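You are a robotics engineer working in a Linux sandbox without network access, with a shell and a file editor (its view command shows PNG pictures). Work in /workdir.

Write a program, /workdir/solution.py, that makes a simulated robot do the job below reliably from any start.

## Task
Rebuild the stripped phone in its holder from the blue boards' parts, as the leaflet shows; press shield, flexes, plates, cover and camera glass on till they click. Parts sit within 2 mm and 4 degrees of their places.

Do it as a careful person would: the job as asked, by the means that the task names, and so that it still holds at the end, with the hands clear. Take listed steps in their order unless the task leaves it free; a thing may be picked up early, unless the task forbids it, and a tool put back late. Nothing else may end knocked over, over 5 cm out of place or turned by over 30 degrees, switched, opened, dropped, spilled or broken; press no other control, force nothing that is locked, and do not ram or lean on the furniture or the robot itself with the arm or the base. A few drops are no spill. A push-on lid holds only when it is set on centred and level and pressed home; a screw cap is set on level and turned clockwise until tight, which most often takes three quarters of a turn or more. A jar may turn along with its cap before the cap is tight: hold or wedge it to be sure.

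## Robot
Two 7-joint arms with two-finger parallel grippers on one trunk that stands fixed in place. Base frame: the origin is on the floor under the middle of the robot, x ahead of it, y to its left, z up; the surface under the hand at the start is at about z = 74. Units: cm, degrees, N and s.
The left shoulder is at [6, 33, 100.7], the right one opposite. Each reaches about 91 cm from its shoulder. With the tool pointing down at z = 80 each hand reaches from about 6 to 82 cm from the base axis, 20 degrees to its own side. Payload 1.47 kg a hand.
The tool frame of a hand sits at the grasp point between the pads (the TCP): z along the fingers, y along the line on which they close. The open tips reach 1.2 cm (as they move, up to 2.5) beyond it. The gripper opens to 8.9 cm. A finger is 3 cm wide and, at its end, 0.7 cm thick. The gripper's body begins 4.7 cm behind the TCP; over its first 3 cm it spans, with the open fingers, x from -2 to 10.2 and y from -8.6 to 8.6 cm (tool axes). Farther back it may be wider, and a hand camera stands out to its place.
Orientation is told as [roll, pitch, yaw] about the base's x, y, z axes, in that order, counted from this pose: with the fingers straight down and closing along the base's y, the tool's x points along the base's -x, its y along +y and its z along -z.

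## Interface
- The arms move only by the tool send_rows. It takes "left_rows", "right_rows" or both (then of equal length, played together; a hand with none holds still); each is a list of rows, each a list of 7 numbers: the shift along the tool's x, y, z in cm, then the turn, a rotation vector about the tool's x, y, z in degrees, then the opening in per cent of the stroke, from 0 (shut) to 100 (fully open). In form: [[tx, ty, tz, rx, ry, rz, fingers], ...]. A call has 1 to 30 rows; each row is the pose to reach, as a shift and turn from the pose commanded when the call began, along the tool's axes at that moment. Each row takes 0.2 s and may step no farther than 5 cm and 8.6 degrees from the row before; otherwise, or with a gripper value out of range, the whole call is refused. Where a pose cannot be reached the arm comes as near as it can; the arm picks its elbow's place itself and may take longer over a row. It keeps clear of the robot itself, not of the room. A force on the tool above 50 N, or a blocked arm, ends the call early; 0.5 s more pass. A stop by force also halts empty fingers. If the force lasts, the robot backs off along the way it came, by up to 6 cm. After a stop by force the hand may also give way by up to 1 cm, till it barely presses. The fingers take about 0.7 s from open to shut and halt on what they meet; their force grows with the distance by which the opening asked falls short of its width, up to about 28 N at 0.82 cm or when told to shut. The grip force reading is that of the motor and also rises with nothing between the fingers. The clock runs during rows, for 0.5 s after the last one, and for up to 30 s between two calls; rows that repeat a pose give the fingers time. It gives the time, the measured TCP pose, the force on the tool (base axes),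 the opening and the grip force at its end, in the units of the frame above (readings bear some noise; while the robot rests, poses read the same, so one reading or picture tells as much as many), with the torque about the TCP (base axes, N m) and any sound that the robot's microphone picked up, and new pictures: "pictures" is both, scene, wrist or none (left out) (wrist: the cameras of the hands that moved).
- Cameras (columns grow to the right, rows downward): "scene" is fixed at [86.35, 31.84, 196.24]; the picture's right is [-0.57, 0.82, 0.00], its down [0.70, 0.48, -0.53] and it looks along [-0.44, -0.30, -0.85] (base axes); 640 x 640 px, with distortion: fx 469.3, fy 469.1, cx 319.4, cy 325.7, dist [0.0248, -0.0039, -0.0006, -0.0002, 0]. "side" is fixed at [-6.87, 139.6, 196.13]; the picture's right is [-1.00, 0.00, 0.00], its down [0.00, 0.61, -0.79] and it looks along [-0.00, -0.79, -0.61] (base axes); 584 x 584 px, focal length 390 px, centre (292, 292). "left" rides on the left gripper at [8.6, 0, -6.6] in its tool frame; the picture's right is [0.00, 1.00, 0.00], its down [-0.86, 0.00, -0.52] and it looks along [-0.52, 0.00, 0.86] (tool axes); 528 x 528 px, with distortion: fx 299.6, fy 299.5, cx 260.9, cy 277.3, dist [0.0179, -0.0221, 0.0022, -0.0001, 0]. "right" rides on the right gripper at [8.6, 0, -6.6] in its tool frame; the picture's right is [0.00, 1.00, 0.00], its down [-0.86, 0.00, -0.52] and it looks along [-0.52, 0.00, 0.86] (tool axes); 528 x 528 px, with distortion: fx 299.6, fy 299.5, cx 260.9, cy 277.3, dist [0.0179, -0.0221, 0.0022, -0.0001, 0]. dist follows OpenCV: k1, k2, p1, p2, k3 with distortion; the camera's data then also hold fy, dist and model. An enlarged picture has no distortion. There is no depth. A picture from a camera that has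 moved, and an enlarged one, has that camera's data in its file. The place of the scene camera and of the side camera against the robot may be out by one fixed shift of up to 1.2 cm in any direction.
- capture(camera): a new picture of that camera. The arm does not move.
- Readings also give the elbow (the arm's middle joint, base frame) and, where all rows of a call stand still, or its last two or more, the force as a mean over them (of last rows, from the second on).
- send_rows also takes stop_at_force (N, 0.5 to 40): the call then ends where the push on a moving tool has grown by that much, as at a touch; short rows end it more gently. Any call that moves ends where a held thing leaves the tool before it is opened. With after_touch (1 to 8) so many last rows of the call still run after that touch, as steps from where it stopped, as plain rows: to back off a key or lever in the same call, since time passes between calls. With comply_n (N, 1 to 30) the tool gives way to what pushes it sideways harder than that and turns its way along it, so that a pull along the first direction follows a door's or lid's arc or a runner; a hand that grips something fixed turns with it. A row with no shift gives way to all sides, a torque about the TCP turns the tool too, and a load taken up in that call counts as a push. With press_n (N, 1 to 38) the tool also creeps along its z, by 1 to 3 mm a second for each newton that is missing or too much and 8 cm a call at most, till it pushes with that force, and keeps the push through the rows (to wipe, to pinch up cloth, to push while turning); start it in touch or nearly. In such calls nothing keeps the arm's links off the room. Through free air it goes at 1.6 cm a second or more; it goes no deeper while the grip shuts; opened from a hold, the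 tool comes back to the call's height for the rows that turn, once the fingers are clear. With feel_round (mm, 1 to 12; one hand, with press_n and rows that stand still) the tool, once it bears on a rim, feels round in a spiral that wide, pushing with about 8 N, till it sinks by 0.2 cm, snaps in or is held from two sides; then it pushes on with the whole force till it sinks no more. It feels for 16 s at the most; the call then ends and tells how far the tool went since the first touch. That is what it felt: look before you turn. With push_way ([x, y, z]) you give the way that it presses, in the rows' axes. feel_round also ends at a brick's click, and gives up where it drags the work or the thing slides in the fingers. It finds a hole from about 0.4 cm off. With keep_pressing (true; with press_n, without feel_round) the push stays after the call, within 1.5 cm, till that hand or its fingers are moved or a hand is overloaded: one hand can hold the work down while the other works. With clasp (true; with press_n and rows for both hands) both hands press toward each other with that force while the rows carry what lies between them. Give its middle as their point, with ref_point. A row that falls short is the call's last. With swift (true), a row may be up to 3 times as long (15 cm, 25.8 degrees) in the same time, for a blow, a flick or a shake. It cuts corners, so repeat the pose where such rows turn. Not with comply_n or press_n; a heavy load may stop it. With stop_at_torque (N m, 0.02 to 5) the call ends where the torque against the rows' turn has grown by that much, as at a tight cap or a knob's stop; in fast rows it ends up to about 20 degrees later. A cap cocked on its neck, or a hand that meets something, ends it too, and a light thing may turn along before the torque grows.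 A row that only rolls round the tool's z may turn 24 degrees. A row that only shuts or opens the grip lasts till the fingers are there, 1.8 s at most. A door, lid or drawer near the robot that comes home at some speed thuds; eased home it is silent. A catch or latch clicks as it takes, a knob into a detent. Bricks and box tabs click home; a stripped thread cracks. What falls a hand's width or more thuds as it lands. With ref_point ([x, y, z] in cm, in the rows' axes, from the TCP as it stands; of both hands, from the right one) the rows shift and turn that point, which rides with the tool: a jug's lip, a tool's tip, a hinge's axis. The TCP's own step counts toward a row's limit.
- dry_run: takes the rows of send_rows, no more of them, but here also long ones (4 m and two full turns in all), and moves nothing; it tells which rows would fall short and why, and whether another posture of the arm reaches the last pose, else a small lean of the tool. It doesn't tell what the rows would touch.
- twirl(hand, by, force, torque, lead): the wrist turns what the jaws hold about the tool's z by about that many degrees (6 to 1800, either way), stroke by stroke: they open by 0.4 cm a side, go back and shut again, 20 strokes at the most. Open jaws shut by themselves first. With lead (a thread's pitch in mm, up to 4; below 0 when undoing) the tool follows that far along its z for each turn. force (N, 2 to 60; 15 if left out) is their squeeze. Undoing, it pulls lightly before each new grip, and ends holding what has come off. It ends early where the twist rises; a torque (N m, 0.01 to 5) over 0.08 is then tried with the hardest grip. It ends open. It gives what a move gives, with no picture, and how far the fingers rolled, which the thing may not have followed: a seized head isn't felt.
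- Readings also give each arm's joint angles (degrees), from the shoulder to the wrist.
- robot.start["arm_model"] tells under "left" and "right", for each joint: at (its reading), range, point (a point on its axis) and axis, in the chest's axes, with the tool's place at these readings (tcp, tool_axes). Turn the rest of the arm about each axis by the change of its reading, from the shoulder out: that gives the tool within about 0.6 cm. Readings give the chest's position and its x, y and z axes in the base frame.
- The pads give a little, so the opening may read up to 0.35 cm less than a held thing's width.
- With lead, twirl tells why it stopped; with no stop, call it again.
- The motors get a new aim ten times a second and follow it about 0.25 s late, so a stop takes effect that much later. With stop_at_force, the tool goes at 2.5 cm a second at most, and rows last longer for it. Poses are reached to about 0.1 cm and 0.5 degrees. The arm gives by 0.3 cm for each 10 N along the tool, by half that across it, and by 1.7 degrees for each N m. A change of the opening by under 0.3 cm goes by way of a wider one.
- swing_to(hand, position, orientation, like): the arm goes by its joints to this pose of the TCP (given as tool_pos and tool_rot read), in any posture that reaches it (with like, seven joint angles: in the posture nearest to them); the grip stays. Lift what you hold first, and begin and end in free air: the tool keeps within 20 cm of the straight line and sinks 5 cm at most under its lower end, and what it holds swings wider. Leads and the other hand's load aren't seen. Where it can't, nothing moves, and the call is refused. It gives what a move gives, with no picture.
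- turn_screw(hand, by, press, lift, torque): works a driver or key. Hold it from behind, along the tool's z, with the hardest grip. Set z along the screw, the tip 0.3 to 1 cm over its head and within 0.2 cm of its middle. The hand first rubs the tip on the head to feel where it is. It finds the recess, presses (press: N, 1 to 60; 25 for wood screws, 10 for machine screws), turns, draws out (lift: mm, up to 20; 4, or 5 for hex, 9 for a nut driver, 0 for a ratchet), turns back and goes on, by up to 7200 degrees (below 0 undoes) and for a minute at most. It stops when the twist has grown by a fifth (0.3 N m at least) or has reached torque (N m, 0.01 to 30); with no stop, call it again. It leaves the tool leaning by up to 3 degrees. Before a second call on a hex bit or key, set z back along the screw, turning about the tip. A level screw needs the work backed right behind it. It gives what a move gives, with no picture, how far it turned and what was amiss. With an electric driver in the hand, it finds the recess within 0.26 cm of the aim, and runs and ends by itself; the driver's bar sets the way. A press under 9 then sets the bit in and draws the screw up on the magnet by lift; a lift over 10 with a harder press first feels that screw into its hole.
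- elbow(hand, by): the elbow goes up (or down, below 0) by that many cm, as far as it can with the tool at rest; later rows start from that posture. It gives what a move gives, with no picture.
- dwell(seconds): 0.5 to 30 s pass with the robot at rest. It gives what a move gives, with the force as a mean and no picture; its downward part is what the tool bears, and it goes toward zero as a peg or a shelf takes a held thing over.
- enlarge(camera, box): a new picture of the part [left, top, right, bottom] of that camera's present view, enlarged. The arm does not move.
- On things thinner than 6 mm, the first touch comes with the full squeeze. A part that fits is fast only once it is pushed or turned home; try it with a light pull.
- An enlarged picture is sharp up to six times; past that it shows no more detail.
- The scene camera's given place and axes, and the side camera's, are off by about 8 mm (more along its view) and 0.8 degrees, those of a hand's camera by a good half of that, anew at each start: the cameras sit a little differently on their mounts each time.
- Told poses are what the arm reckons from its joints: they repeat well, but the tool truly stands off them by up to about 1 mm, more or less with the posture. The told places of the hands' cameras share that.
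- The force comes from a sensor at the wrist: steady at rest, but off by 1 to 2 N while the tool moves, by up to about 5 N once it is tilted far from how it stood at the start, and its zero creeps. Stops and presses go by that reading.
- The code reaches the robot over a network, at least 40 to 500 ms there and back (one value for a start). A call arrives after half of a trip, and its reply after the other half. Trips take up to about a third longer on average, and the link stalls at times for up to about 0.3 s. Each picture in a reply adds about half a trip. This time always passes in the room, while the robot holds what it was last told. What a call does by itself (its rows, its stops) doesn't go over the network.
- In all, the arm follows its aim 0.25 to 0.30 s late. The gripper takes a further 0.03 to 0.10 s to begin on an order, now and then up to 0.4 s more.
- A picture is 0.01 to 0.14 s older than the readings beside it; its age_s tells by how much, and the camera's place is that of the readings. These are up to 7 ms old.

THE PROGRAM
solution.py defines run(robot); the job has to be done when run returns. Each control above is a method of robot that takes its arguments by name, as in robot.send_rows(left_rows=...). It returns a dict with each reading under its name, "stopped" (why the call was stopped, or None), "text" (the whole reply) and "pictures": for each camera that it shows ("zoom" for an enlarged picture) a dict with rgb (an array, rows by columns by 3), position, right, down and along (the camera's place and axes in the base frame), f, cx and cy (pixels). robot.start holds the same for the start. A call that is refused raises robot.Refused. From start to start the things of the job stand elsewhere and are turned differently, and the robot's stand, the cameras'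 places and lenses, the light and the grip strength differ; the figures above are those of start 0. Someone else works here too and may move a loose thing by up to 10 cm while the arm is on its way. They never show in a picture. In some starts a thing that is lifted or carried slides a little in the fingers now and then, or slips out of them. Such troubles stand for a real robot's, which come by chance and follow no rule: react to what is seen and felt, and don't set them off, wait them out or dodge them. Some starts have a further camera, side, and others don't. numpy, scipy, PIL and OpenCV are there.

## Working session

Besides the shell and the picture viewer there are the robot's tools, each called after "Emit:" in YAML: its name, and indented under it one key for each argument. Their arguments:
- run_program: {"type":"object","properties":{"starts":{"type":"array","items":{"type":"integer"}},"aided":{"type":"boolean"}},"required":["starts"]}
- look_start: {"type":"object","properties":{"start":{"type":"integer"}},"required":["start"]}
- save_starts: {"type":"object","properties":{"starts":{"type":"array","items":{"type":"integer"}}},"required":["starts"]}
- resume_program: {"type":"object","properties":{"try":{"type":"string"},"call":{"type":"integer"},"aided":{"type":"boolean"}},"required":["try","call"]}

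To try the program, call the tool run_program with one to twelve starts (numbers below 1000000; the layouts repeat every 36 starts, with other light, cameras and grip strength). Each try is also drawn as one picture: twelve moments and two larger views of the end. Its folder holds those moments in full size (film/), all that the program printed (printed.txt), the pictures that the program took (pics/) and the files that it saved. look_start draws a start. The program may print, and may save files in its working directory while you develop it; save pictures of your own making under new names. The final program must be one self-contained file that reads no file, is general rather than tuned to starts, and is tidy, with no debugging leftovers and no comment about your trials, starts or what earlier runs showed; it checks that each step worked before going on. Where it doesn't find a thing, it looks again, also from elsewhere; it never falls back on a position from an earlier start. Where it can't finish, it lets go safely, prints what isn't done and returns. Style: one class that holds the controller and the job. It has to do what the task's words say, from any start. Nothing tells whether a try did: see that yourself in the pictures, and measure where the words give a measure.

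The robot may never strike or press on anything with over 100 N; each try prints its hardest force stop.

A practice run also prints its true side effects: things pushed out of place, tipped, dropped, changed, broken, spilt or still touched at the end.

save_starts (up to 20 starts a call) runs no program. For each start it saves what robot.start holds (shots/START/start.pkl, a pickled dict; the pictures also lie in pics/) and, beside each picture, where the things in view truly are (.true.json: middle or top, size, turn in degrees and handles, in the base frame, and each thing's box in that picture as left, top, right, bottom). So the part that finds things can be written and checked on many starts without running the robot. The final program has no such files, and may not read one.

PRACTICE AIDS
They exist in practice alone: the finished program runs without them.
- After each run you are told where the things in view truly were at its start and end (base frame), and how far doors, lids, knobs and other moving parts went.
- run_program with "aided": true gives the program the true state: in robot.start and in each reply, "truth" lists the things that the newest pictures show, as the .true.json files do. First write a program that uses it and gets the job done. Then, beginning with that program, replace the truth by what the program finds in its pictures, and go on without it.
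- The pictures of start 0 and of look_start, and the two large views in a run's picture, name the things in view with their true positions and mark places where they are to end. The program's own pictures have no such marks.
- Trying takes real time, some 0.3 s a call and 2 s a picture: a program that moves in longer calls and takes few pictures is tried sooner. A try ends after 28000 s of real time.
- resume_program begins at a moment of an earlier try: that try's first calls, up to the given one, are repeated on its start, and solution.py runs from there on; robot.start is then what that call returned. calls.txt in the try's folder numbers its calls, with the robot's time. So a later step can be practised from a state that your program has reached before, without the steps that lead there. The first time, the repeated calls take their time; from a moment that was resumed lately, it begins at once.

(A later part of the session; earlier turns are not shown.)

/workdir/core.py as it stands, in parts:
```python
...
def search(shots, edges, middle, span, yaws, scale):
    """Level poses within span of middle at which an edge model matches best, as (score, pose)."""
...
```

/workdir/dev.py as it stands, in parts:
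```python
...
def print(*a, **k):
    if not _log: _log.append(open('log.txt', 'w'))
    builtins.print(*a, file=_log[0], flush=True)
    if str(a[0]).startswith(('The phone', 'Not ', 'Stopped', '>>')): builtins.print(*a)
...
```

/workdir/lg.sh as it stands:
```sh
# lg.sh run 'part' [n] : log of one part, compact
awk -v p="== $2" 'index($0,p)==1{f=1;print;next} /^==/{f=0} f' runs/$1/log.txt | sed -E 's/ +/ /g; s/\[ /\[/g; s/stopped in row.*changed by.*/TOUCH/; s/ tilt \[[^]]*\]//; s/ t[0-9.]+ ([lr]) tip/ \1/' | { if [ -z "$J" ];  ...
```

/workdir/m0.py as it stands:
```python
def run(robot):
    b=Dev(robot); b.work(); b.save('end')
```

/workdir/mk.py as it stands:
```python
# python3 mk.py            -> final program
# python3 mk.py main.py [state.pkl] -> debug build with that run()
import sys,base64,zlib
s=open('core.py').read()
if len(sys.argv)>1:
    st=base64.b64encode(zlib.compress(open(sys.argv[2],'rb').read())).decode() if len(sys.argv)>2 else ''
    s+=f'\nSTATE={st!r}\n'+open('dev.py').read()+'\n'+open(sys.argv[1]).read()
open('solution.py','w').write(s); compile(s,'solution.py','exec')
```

```bash
cd /workdir && cat > tmp/dr.py <<'E'
import sys,re,glob
for r in sorted(glob.glob('runs/'+sys.argv[1])):
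    txt=open(r+'/log.txt').read()
    for sec in txt.split('\n== ')[1:]:
        name=sec.split(':')[0]
        if 'DROP' not in sec and 'FAILED' not in sec: continue
        fail='FAILED' in sec
        if len(sys.argv)>2 and not fail: continue
        m=re.search(r'DROP [a-z ]+ (\S+) (\[.*\])\n(TRUTH.*)?',sec)
        tr=re.findall(r'TRUTH.*',sec)
        ev=[]
        for l in sec.split('\n'):
            if l.startswith('SEEK'): ev.append('K'+str(l.count('([')))
            elif l.startswith('GRIP'): ev.append('g' if 'None' in l else 'G')
            elif l.startswith('SLIDE'): ev.append('s')
            elif l.startswith('TOPPLE'): ev.append('T'+l[7:])
            elif l.startswith('TARGET'): ev.append('P')
            elif l.startswith('DROP'): ev.append('D')
        print(r[-7:],name,re.search(r'state (\d+)',sec).group(1),'FAIL' if fail else 'ok',m and m.group(1),m and (m.group(3) or '')[6:],'->',tr[-1][6:] if fail and tr else '',' '.join(ev)[:90])
E
python3 tmp/dr.py '027_*'
```

```text
_start1 main board 39 FAIL 0.83 [67.3, 19.0, 74.4] -121.0 7 -> [67.4, 19.0, 74.4] -121.0 7 G D K2 g g K3 g g g g K2 g g g
_start1 front camera 258 ok -0.34 [59.3, 26.9, 75.6] -85.0 0 ->  G D G P
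_start1 wide camera 321 ok 0.08 [63.4, 26.1, 74.9] -80.0 0 ->  G D K3 G P
_start1 coin motor 397 FAIL 0.22 [58.7, -15.1, 74.7] 45.0 180 -> [58.7, -15.1, 74.7] 45.0 180 G D K1 K3 K3 K3
_start1 speaker box 495 ok 0.68 [62.8, -2.7, 74.3] -96.0 0 ->  G D K2 G P
_start1 dock plate 692 ok -0.32 [75.0, 24.8, 75.4] -86.0 0 ->  G D G P
_start1 back cover 765 FAIL 0.98 [69.3, 6.0, 76.8] -92.0 8 -> [66.0, -0.7, 76.1] -108.0 10 G D K3 s s s s g s s s s g K3 s s s s g s s s s g s s s s
start11 dock board 61 ok -0.03 [55.5, -19.2, 75.5] -86.0 0 ->  G D G P
start11 ear speaker 125 ok -0.04 [62.2, 23.6, 75.5] -96.0 0 ->  G D G P
start11 main camera 187 ok 0.36 [64.5, 12.1, 74.7] -87.0 31 ->  G D K3 g G P
start11 headphone jack 280 ok 0.85 [72.5, -11.4, 74.3] -86.0 0 ->  G D K3 G P
start11 battery 361 ok -0.02 [61.5, -20.2, 75.5] -85.0 0 ->  G D G P
start11 charging coil 425 FAIL 0.72 [69.7, -11.6, 74.1] -92.0 0 -> [69.8, -11.6, 74.1] -92.0 0 G D K3 g g K3 g g g g K3 g g g
start11 long flex 638 ok 0.56 [70.3, -12.7, 74.5] -77.0 4 ->  G D K3 g g K3 g g g g K3 G P
start11 board plate 838 ok 0.03 [76.5, 19.9, 75.4] -95.0 0 ->  G D K1 g G P
start11 camera glass 932 FAIL 0.75  ->  G D K3 s s g K3 g s s s s g s s s s g s
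start14 main board 39 FAIL 0.5 [67.0, 22.9, 75.1] -92.0 20 -> [66.7, 22.6, 74.6] -89.0 0 G D K3 g K2 g K3 g g g g K2 g g g
start14 front camera 271 ok 0.71 [64.0, 19.2, 74.3] -89.0 0 ->  G D K3 G P
start14 wide camera 353 ok -0.13 [61.3, 23.7, 75.7] -93.0 0 ->  G D G P
start14 coin motor 415 ok 1.14 [71.6, 3.8, 76.0] -90.0 12 ->  G D K3
start14 speaker box 483 ok -0.32 [51.4, -13.7, 75.6] -95.0 0 ->  G D G P
start14 dock plate 594 FAIL 0.19 [72.6, 21.1, 74.6] -91.0 0 -> [72.6, 21.1, 74.6] -91.0 0 G D K1 g g K1 g g g g K1 g g g
start14 back cover 813 ok 0.04 [71.3, -16.7, 75.8] -94.0 0 ->  G D G P
start16 main board 39 ok 1.1 [68.7, 12.3, 75.8] -90.0 0 ->  G D K3
start16 front camera 106 ok -0.08 [55.9, 27.8, 75.6] -94.0 0 ->  G D G P
start16 wide camera 169 FAIL 0.9 [69.5, 16.2, 75.8] 77.0 175 -> [69.5, 16.2, 75.8] 77.0 175 G D K3 G P s s s s K3 K3 K3 K3
start16 coin motor 387 ok 0.05 [51.1, -19.6, 74.7] -175.0 0 ->  G D K3 g g K3 g g g g K2 G P
start16 speaker box 579 ok -0.18 [49.7, -15.8, 75.6] -91.0 0 ->  G D G P
start16 chip shield 641 FAIL 0.95 [68.1, 15.3, 76.1] -133.0 26 -> [68.1, 15.3, 76.1] -137.0 26 G D K3 T25 K3 T25 K3 g g K3 g g g g K3 T23 K3 T26 K3 T26 K3 T24 K3 T26 K3 T23 K3 T23
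start16 battery flex 1041 ok -0.33 [60.0, -22.8, 75.2] -93.0 0 ->  G D G P
start16 dock plate 1111 ok -0.0 [71.3, 23.8, 75.4] -89.0 0 ->  G D G P
start16 board plate 1153 FAIL None None -> [68.7, 13.0, 76.6] -89.0 6 G P G P s s s G P s s s s G P s s s s G P s s G P s s s s G P s s s s G P s s s s G P s s 
start16 back cover 1683 FAIL 0.14 [69.6, -13.2, 75.6] -92.0 6 -> [69.5, 8.5, 76.4] -90.0 2 G D K2 G P s s s s G P s s s s G P s s s s G P s s s s G P s s s s G P s s s s G P s s s s
_start3 dock board 61 FAIL 0.82 [65.3, -3.0, 74.2] 37.0 173 -> [69.5, 3.3, 75.8] 90.0 173 G D K3 K3 K3 K3 g K3 K3 g K3 g K3 G P K3 K3 K3 K3 g g K3 g K3 K3 K3 K3 g K3 K3 K3 K3
_start3 ear speaker 763 ok 0.64 [65.0, 22.2, 74.7] -88.0 0 ->  G D K3 G P s
_start3 main camera 846 ok 0.86 [69.8, 15.9, 76.0] -95.0 19 ->  G D K3 T19 K3 G P
_start3 headphone jack 954 ok 1.03 [71.5, 2.6, 75.9] -89.0 0 ->  G D K3
_start3 battery 1020 FAIL 0.7 [63.7, -1.1, 75.0] -77.0 20 -> [57.0, 3.5, 74.2] -74.0 0 G D K2 T20 K2 T20 K1 T21 K2 T20 K2 T20 K2 T20 K2
_start3 charging coil 1230 FAIL 0.45 [64.6, -8.8, 74.6] -84.0 0 -> [68.2, 6.9, 75.7] -90.0 0 G D K3 G P s s s s g s s s s g s s s s K3 g s s s s g s s s s
_start3 long flex 1640 FAIL 0.59 [68.5, -1.8, 75.4] -83.0 10 -> [68.6, -2.1, 75.3] -84.0 9 G D K3 g g K3 K3 g g g g K3 g g g
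_start3 board plate 1900 ok -0.08 [73.4, 29.5, 75.4] -92.0 0 ->  G D G P
_start3 camera glass 1965 ok 0.37  ->  G D K2 G P
_start8 main board 39 ok 1.05 [67.8, 20.5, 75.1] -102.0 20 ->  G D K2 g G P
_start8 front camera 133 ok 0.66 [66.8, 13.9, 74.3] -88.0 0 ->  G D K3 G P
_start8 wide camera 218 ok 0.82 [72.3, 11.5, 75.8] -74.0 0 ->  G D G P
_start8 coin motor 357 FAIL 0.59 [69.1, -11.3, 74.5] -7.0 90 -> [69.1, -11.3, 74.5] -7.0 90 G D K3 g K3 g K3 K3 K3 K3
_start8 speaker box 535 ok 1.09 [72.5, -1.8, 75.9] -90.0 0 ->  G D K3
_start8 chip shield 609 FAIL None None -> [66.0, 20.6, 74.6] 79.0 180 g K3 g g K3 g g g g K3 g g K3 K3 g
_start8 battery flex 895 FAIL 0.15 [69.0, -26.0, 74.9] -92.0 90 -> [69.0, -26.0, 74.9] -92.0 90 G D K2 K3 K3 K3
_start8 dock plate 1024 FAIL None None -> [73.0, 20.1, 75.1] -87.0 26 K1 T23 K1 T23 K1 T22 K1 T26 K1 T22 K1 T26 K1 T22
_start8 back cover 1245 ok 0.97 [75.0, 1.1, 76.7] -92.0 6 ->  G D K3 G P
```

```bash
cd /workdir && ./lg.sh 027_start8 'chip shield' | grep -v "fit f" | head -22 | cut -c1-150; echo; ./lg.sh 027_start14 'dock plate' | grep -v "fit f" | sed -n '/SEEK/,$p' | head -34 | cut -c1-150
```

```text
== chip shield: state 609 t=745.2
#610 r [74.117 2.586 84.987] yaw -90.0 gap 0.0 16.0N F [0.1, -0.1, 0.2] 
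#611 r [54.019 -30.001 90.049] yaw -89.9 gap 0.0 16.4N F [0.4, -0.1, -0.2] 
#612 l [66.081 18.884 84.299] yaw -86.8 gap 0.0 17.6N F [-1.3, -0.2, 1.1] 
#613 l [66.18 18.943 76.99 ] yaw -86.6 gap 2.2 0.1N F [-1.3, -0.1, 0.9] 
#614 l [66.13 18.928 76.92 ] yaw -86.7 gap 2.2 0.1N F [-1.3, -0.3, 1.0] 
#616 l [66.15 20.469 76.886] yaw -102.1 gap 2.2 0.0N F [-0.9, -0.1, 1.1] 
#617 l [66.176 20.592 76.887] yaw -102.0 gap 2.2 0.0N F [-1.0, -0.2, 1.2] 
#619 DRY {'stopped': None, 'text': 'every row is in reach'}
#620 l [66.276 20.692 76.297] yaw -102.0 gap 2.2 0.1N F [-1.4, -0.1, 1.2] 
#621 l [66.255 20.668 75.357] yaw -102.1 gap 2.2 0.1N F [-1.3, 0.0, 1.8] TOUCH
#622 l [66.238 20.669 75.349] yaw -102.1 gap 1.21 0.1N F [-1.5, 0.1, 1.3] 
#623 l [66.302 20.668 77.27 ] yaw -102.1 gap 1.21 0.0N F [-1.2, -0.3, 1.2] 
GRIP chip shield None
#624 l [66.295 20.678 76.897] yaw -102.1 gap 2.2 0.1N F [-1.3, -0.2, 1.4] 
#625 l [66.295 20.678 76.897] yaw -102.1 gap 2.2 0.0N F [-1.2, -0.1, 1.5] 
#627 l [66.088 20.732 76.426] yaw -102.0 gap 0.0 17.8N F [-1.3, 0.1, 1.5] 
#628 l [66.087 20.718 76.416] yaw -102.1 gap 0.0 17.8N F [-1.2, -0.1, 1.4] 
#629 l [66.097 20.718 75.226] yaw -102.1 gap 0.0 18.1N F [-1.4, -0.2, 1.2] 
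HEIGHT chip shield None
#630 l [66.098 20.742 76.476] yaw -102.0 gap 0.0 17.6N F [-1.3, -0.3, 1.4] 
#631 l [66.052 20.699 84.955] yaw -102.1 gap 0.0 17.9N F [-1.2, 0.1, 1.1] 

SEEK dock plate [72. 17.945 75.294] (8, 60) [([72.62, 21.11, 74.51], -91, 0)]
TRUTH [72.6, 21.1, 74.6] -91.0 0
#622 l [72.607 21.119 76.851] yaw -91.5 gap 3.08 0.1N F [0.1, 0.7, 0.5] 
#623 l [72.597 21.099 76.861] yaw -91.5 gap 3.08 0.1N F [0.4, 0.7, 0.6] 
#625 l [72.602 20.875 75.666] yaw -91.3 gap 0.0 22.7N F [0.3, 0.4, 0.6] 
#626 l [72.562 20.81 75.696] yaw -91.5 gap 0.0 22.9N F [0.0, 0.5, 0.3] 
#627 l [72.572 20.791 74.686] yaw -91.4 gap 0.0 22.9N F [0.2, 0.5, 0.9] TOUCH
HEIGHT dock plate 0.019
#628 l [72.532 20.79 75.966] yaw -91.5 gap 0.0 23.1N F [0.1, 0.4, 0.3] 
#629 l [72.562 21.05 76.82 ] yaw -91.4 gap 3.08 0.0N F [-0.1, 0.6, 0.5] 
#630 l [72.562 21.05 76.81 ] yaw -91.4 gap 3.08 0.1N F [0.0, 0.4, 0.4] 
#632 DRY {'stopped': None, 'text': 'every row is in reach'}
#633 l [72.602 21.09 75.51 ] yaw -91.4 gap 3.08 0.0N F [-0.1, 0.3, 0.7] 
#634 l [72.572 21.073 75.29 ] yaw -91.4 gap 3.08 0.1N F [-0.4, 0.5, 0.8] TOUCH
#635 l [72.597 21.117 75.305] yaw -91.9 gap 2.09 0.0N F [-0.2, 0.8, 0.4] 
#636 l [72.647 21.127 78.325] yaw -91.9 gap 2.09 0.1N F [0.0, 0.5, 0.3] 
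GRIP dock plate None
#637 l [72.592 21.084 76.82 ] yaw -91.9 gap 3.08 0.1N F [0.1, 0.4, 0.6] 
#638 l [72.572 21.109 76.82 ] yaw -91.8 gap 3.08 0.0N F [0.0, 0.5, 0.6] 
#640 l [72.657 20.804 75.755] yaw -91.4 gap 0.0 22.4N F [-0.1, 0.4, 0.6] 
#641 l [72.627 20.805 75.715] yaw -91.3 gap 0.0 22.2N F [-0.1, 0.5, 0.6] 
#642 l [72.577 20.804 74.675] yaw -91.4 gap 0.0 21.7N F [-0.2, 0.8, 0.9] TOUCH
HEIGHT dock plate -0.011
#643 l [72.547 20.815 75.985] yaw -91.3 gap 0.0 22.3N F [-0.3, 0.6, 0.6] 
#644 l [72.567 21.1 76.881] yaw -91.4 gap 3.08 0.0N F [-0.2, 0.6, 0.2] 
#645 l [72.567 21.09 76.881] yaw -91.4 gap 3.08 0.2N F [-0.3, 0.3, 0.4] 
#647 DRY {'stopped': None, 'text': 'every row is in reach'}
#648 l [72.572 21.04 75.533] yaw -91.4 gap 3.08 0.1N F [-0.4, 0.4, 0.3] 
#649 l [72.557 21.073 75.301] yaw -91.4 gap 3.08 0.2N F [0.0, 0.9, 0.8] TOUCH
#650 l [72.653 21.124 75.266] yaw -91.3 gap 2.09 0.0N F [-0.4, 0.8, 0.9] 
#651 l [72.592 21.123 78.316] yaw -91.4 gap 2.09 0.1N F [-0.2, 0.8, 0.6] 
GRIP dock plate None
#652 l [72.593 21.174 85.056] yaw -91.3 gap 2.09 0.1N F [-0.1, 0.7, 0.5] 
#653 l [64.591 15.076 84.058] yaw -90.3 gap 2.09 0.0N F [-0.2, 0.4, 0.4] 
```

```bash
cd /workdir && ./lg.sh 027_start11 'long flex' | grep -v "fit f" | sed -n '/SEEK/,$p' | grep -B5 GRIP | tail -32| cut -c1-150; ./lg.sh 027_start11 'charging coil' | grep -v "fit f" | sed -n '/SEEK/,$p' | grep -B4 GRIP | head -18| cut -c1-150;  ./lg.sh 027_start16 'coin motor' | grep -v "fit f" | sed -n '/SEEK/,$p' | grep -B4 GRIP | head -18| cut -c1-150
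```

```text
#721 r [70.121 -12.672 74.849] yaw -77.2 gap 8.55 0.0N F [-0.3, 0.0, -0.6] 
#722 r [70.324 -12.465 74.657] yaw -76.9 gap 7.36 1.3N F [-3.1, 0.9, 1.4] 
#723 r [70.394 -12.705 77.573] yaw -77.2 gap 7.6 0.1N F [-0.1, 0.2, -1.3] 
GRIP long flex None
--
#734 DRY {'stopped': None, 'text': 'every row is in reach'}
#735 r [70.165 -12.816 75.889] yaw -77.3 gap 8.55 0.0N F [-0.1, 0.4, -0.6] 
#736 r [70.205 -12.776 74.879] yaw -77.4 gap 8.55 0.0N F [-0.1, 0.5, -0.9] 
#737 r [70.363 -12.643 74.751] yaw -77.2 gap 7.64 1.7N F [-1.7, 2.4, 0.3] 
#738 r [70.393 -12.755 77.586] yaw -77.3 gap 7.56 0.0N F [-0.2, 0.2, -0.8] 
GRIP long flex None
--
#749 DRY {'stopped': None, 'text': 'every row is in reach'}
#750 r [70.23 -12.929 76.012] yaw -77.3 gap 8.6 0.0N F [0.3, 0.3, -0.6] 
#751 r [70.2 -12.789 74.922] yaw -77.3 gap 8.6 0.0N F [0.0, 0.3, -1.0] 
#752 r [70.393 -12.663 74.751] yaw -77.2 gap 7.64 1.5N F [-1.6, 1.7, 0.0] 
#753 r [70.414 -12.777 77.634] yaw -77.3 gap 7.6 0.1N F [0.1, 0.1, -1.0] 
GRIP long flex None
--
#764 DRY {'stopped': None, 'text': 'every row is in reach'}
#765 r [70.231 -12.941 76.002] yaw -77.2 gap 8.6 0.1N F [-0.2, 0.4, -0.7] 
#766 r [70.211 -12.821 74.882] yaw -77.2 gap 8.6 0.0N F [-0.4, 0.2, -0.8] 
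#767 r [70.394 -12.674 74.772] yaw -77.0 gap 7.64 1.7N F [-2.2, 1.9, 0.4] 
#768 r [70.475 -12.769 77.584] yaw -77.2 gap 7.6 0.1N F [-0.1, 0.2, -1.2] 
GRIP long flex None
--
#791 DRY {'stopped': None, 'text': 'every row is in reach'}
#792 r [70.122 -12.806 75.646] yaw -77.6 gap 8.55 0.1N F [-0.2, 0.4, -0.6] 
#793 r [70.142 -12.826 74.536] yaw -77.6 gap 8.55 0.2N F [-0.3, 0.7, -0.9] 
#794 r [70.24 -12.719 74.536] yaw -77.7 gap 7.84 10.7N F [-1.8, 1.3, 1.2] 
#795 r [70.307 -12.773 77.626] yaw -77.9 gap 7.84 11.1N F [0.0, 0.6, -0.8] 
GRIP long flex [-0.088 -0.06 -0.009]
#466 r [69.65 -11.543 74.974] yaw -91.8 gap 4.12 0.0N F [-0.5, 0.4, -0.7] 
#467 r [69.616 -11.622 74.843] yaw -91.8 gap 4.12 0.1N F [-0.2, -0.1, -0.8] TOUCH
#468 r [69.695 -11.644 74.916] yaw -91.9 gap 3.12 0.4N F [-0.9, 0.6, 0.5] 
#469 r [69.754 -11.628 78.186] yaw -92.0 gap 3.12 0.0N F [-0.2, 0.0, -0.9] 
GRIP charging coil None
--
#481 r [69.599 -11.547 74.949] yaw -91.8 gap 4.07 0.1N F [-0.3, 0.5, -0.8] 
#482 r [69.574 -11.59 74.818] yaw -91.8 gap 4.07 0.8N F [-1.3, 0.6, -0.3] TOUCH
#483 r [69.735 -11.638 74.943] yaw -91.8 gap 3.12 0.2N F [-1.5, 0.9, 0.7] 
#484 r [69.692 -11.661 78.12 ] yaw -91.8 gap 3.08 0.0N F [0.0, 0.4, -0.6] 
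GRIP charging coil None
--
#508 r [69.622 -11.603 74.988] yaw -91.8 gap 4.16 0.1N F [0.1, -0.1, -0.3] 
#509 r [69.607 -11.593 74.867] yaw -91.8 gap 4.16 0.0N F [0.1, 0.1, -0.5] TOUCH
#510 r [69.672 -11.625 74.873] yaw -92.1 gap 3.08 1.3N F [-2.0, 1.2, 1.4] 
#511 r [69.763 -11.725 78.181] yaw -92.1 gap 3.04 0.0N F [-0.2, 0.1, -0.9] 
GRIP charging coil None
--
#428 r [51.065 -19.58 75.462] yaw -126.4 gap 1.68 0.0N F [0.0, -0.2, 1.4] 
#429 r [51.135 -19.6 74.932] yaw -126.4 gap 1.68 0.0N F [0.2, -0.5, 1.2] TOUCH
#430 r [50.997 -19.593 75.011] yaw -126.3 gap 0.81 0.1N F [0.0, -0.4, 1.4] 
#431 r [51.016 -19.584 77.591] yaw -126.4 gap 0.81 0.1N F [-0.3, -0.2, 0.9] 
GRIP coin motor None
--
#443 r [51.126 -19.615 75.437] yaw -126.5 gap 1.68 0.0N F [-0.1, -0.4, 1.1] 
#444 r [51.115 -19.607 74.917] yaw -126.4 gap 1.68 0.0N F [0.4, -0.6, 1.3] TOUCH
#445 r [51.078 -19.596 74.949] yaw -126.5 gap 0.81 0.0N F [0.1, -0.3, 1.1] 
#446 r [51.029 -19.655 77.579] yaw -126.4 gap 0.81 0.0N F [-0.1, -0.3, 0.8] 
GRIP coin motor None
--
#470 r [51.064 -19.609 75.453] yaw -162.4 gap 1.68 0.0N F [-0.1, -0.2, 1.3] 
#471 r [51.071 -19.6 75.263] yaw -162.4 gap 1.68 0.0N F [-0.4, -0.2, 2.2] TOUCH
#472 r [51.084 -19.577 75.279] yaw -162.3 gap 0.81 0.0N F [0.0, -0.4, 0.9] 
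#473 r [51.074 -19.607 77.879] yaw -162.3 gap 0.81 0.0N F [-0.3, -0.1, 1.0] 
GRIP coin motor None
--
```

```bash
cd /workdir && ./lg.sh 027_start8 'main board' | grep -v "fit f" | sed -n '5,16p' | cut -c1-200; ./lg.sh 023_start29 'main board' | grep -v "fit f" | sed -n '5,12p' | cut -c1-200;  echo; grep -l "left the tool" runs/02*/log.txt; grep -h "left the tool" runs/02[0-6]*/log.txt | sed -E 's/ +/ /g; s/ E \[.*J \[[^]]*\]//' | cut -c1-260
```

```text
#43 l [65.18 24.896 76.946] yaw -86.6 gap 3.43 0.1N F [-1.0, -0.2, 0.4] 
#45 DRY {'stopped': None, 'text': 'every row is in reach'}
#46 l [65.235 24.786 76.327] yaw -86.6 gap 3.43 0.1N F [-1.1, -0.2, 0.3] 
#47 l [65.215 24.756 75.267] yaw -86.6 gap 3.43 0.1N F [-1.2, -0.1, 0.3] 
#48 l [65.23 24.758 75.235] yaw -86.6 gap 2.68 6.0N F [-1.2, 0.0, 0.4] 
#49 l [65.211 24.807 77.285] yaw -86.7 gap 2.68 5.7N F [-1.0, 0.2, 0.2] 
GRIP main board [0.005 0.42 -0.088]
#50 l [72.134 10.448 77.087] yaw -89.7 gap 2.4 0.2N F [-1.3, -1.9, 0.8] stopped in row 7 (left hand): the held thing left the tool; the commanded p
#51 l [72.109 11.007 76.966] yaw -89.3 gap 2.4 0.0N F [-1.3, -0.1, 0.4] 
DROP main board 1.05 [72.109 11.007 76.966]
TRUTH [67.8, 20.5, 75.1] -102.0 20
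#53 l [69.387 16.843 76.834] yaw -89.2 gap 3.41 0.2N F [-1.2, 0.2, 0.4] 
#39 l [65.345 24.962 75.3 ] yaw -83.2 gap 3.46 0.1N F [0.1, 0.3, 0.2] 
#40 l [65.388 24.966 75.277] yaw -83.2 gap 2.66 6.2N F [0.2, 0.2, 0.2] 
#41 l [65.361 24.963 75.304] yaw -83.2 gap 3.35 0.1N F [0.3, 0.1, 0.3] 
#42 l [65.351 24.943 75.184] yaw -83.2 gap 3.35 0.0N F [0.0, 0.0, 0.1] 
#43 l [65.368 24.946 75.147] yaw -83.2 gap 2.66 8.0N F [0.2, 0.2, 0.0] 
#44 l [65.341 24.943 75.174] yaw -83.2 gap 3.35 0.0N F [0.2, 0.1, 0.1] 
#45 l [65.341 24.953 75.094] yaw -83.2 gap 3.35 0.0N F [-0.2, 0.2, 0.0] 
#46 l [65.368 24.966 75.067] yaw -83.2 gap 2.66 7.8N F [0.0, 0.3, 0.0] 

runs/023_start24/log.txt
runs/023_start29/log.txt
runs/024_start37/log.txt
runs/024_start60/log.txt
runs/024_start61/log.txt
runs/027_start16/log.txt
runs/027_start3/log.txt
runs/027_start8/log.txt
#247 t346.7 l tip [73.834 2.86 77.059] yaw -89.7 tilt [-0.1 -0.3] gap 1.19 0.1N F [0.1, -0.1, -0.5] stopped (left hand): the held thing left the tool; the commanded pose is no stopped (left hand): the held thing left the tool; the commanded pose is now the mea
#47 t77.4 l tip [65.359 24.878 77.092] yaw -83.1 tilt [ 0.1 -0.1] gap 2.41 0.1N F [0.1, 0.1, 0.0] stopped in row 4 (left hand): the held thing left the tool; the commanded p
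#182 t271.0 r tip [ 56.849 -11.749 77.063] yaw -111.8 tilt [-0.1 -0.1] gap 0.68 0.1N F [0.1, -1.1, 0.4] stopped in row 3 (right hand): the held thing left the tool; the commanded 
#175 t226.2 r tip [ 59.017 -23.641 75.397] yaw -103.9 tilt [ 0.1 -0.1] gap 0.65 0.0N F [0.6, 0.0, -0.4] stopped in row 2 (right hand): the held thing left the tool; the commanded 
#248 t343.2 r tip [ 57.417 -22.838 77.466] yaw -65.4 tilt [ 0.1 -0.1] gap 1.96 0.0N F [-1.3, 1.1, 1.2] stopped in row 4 (right hand): the held thing left the tool; the commanded 
```

```bash
cd /workdir && python3 mk.py m0.py
```

```text
(no output)
```

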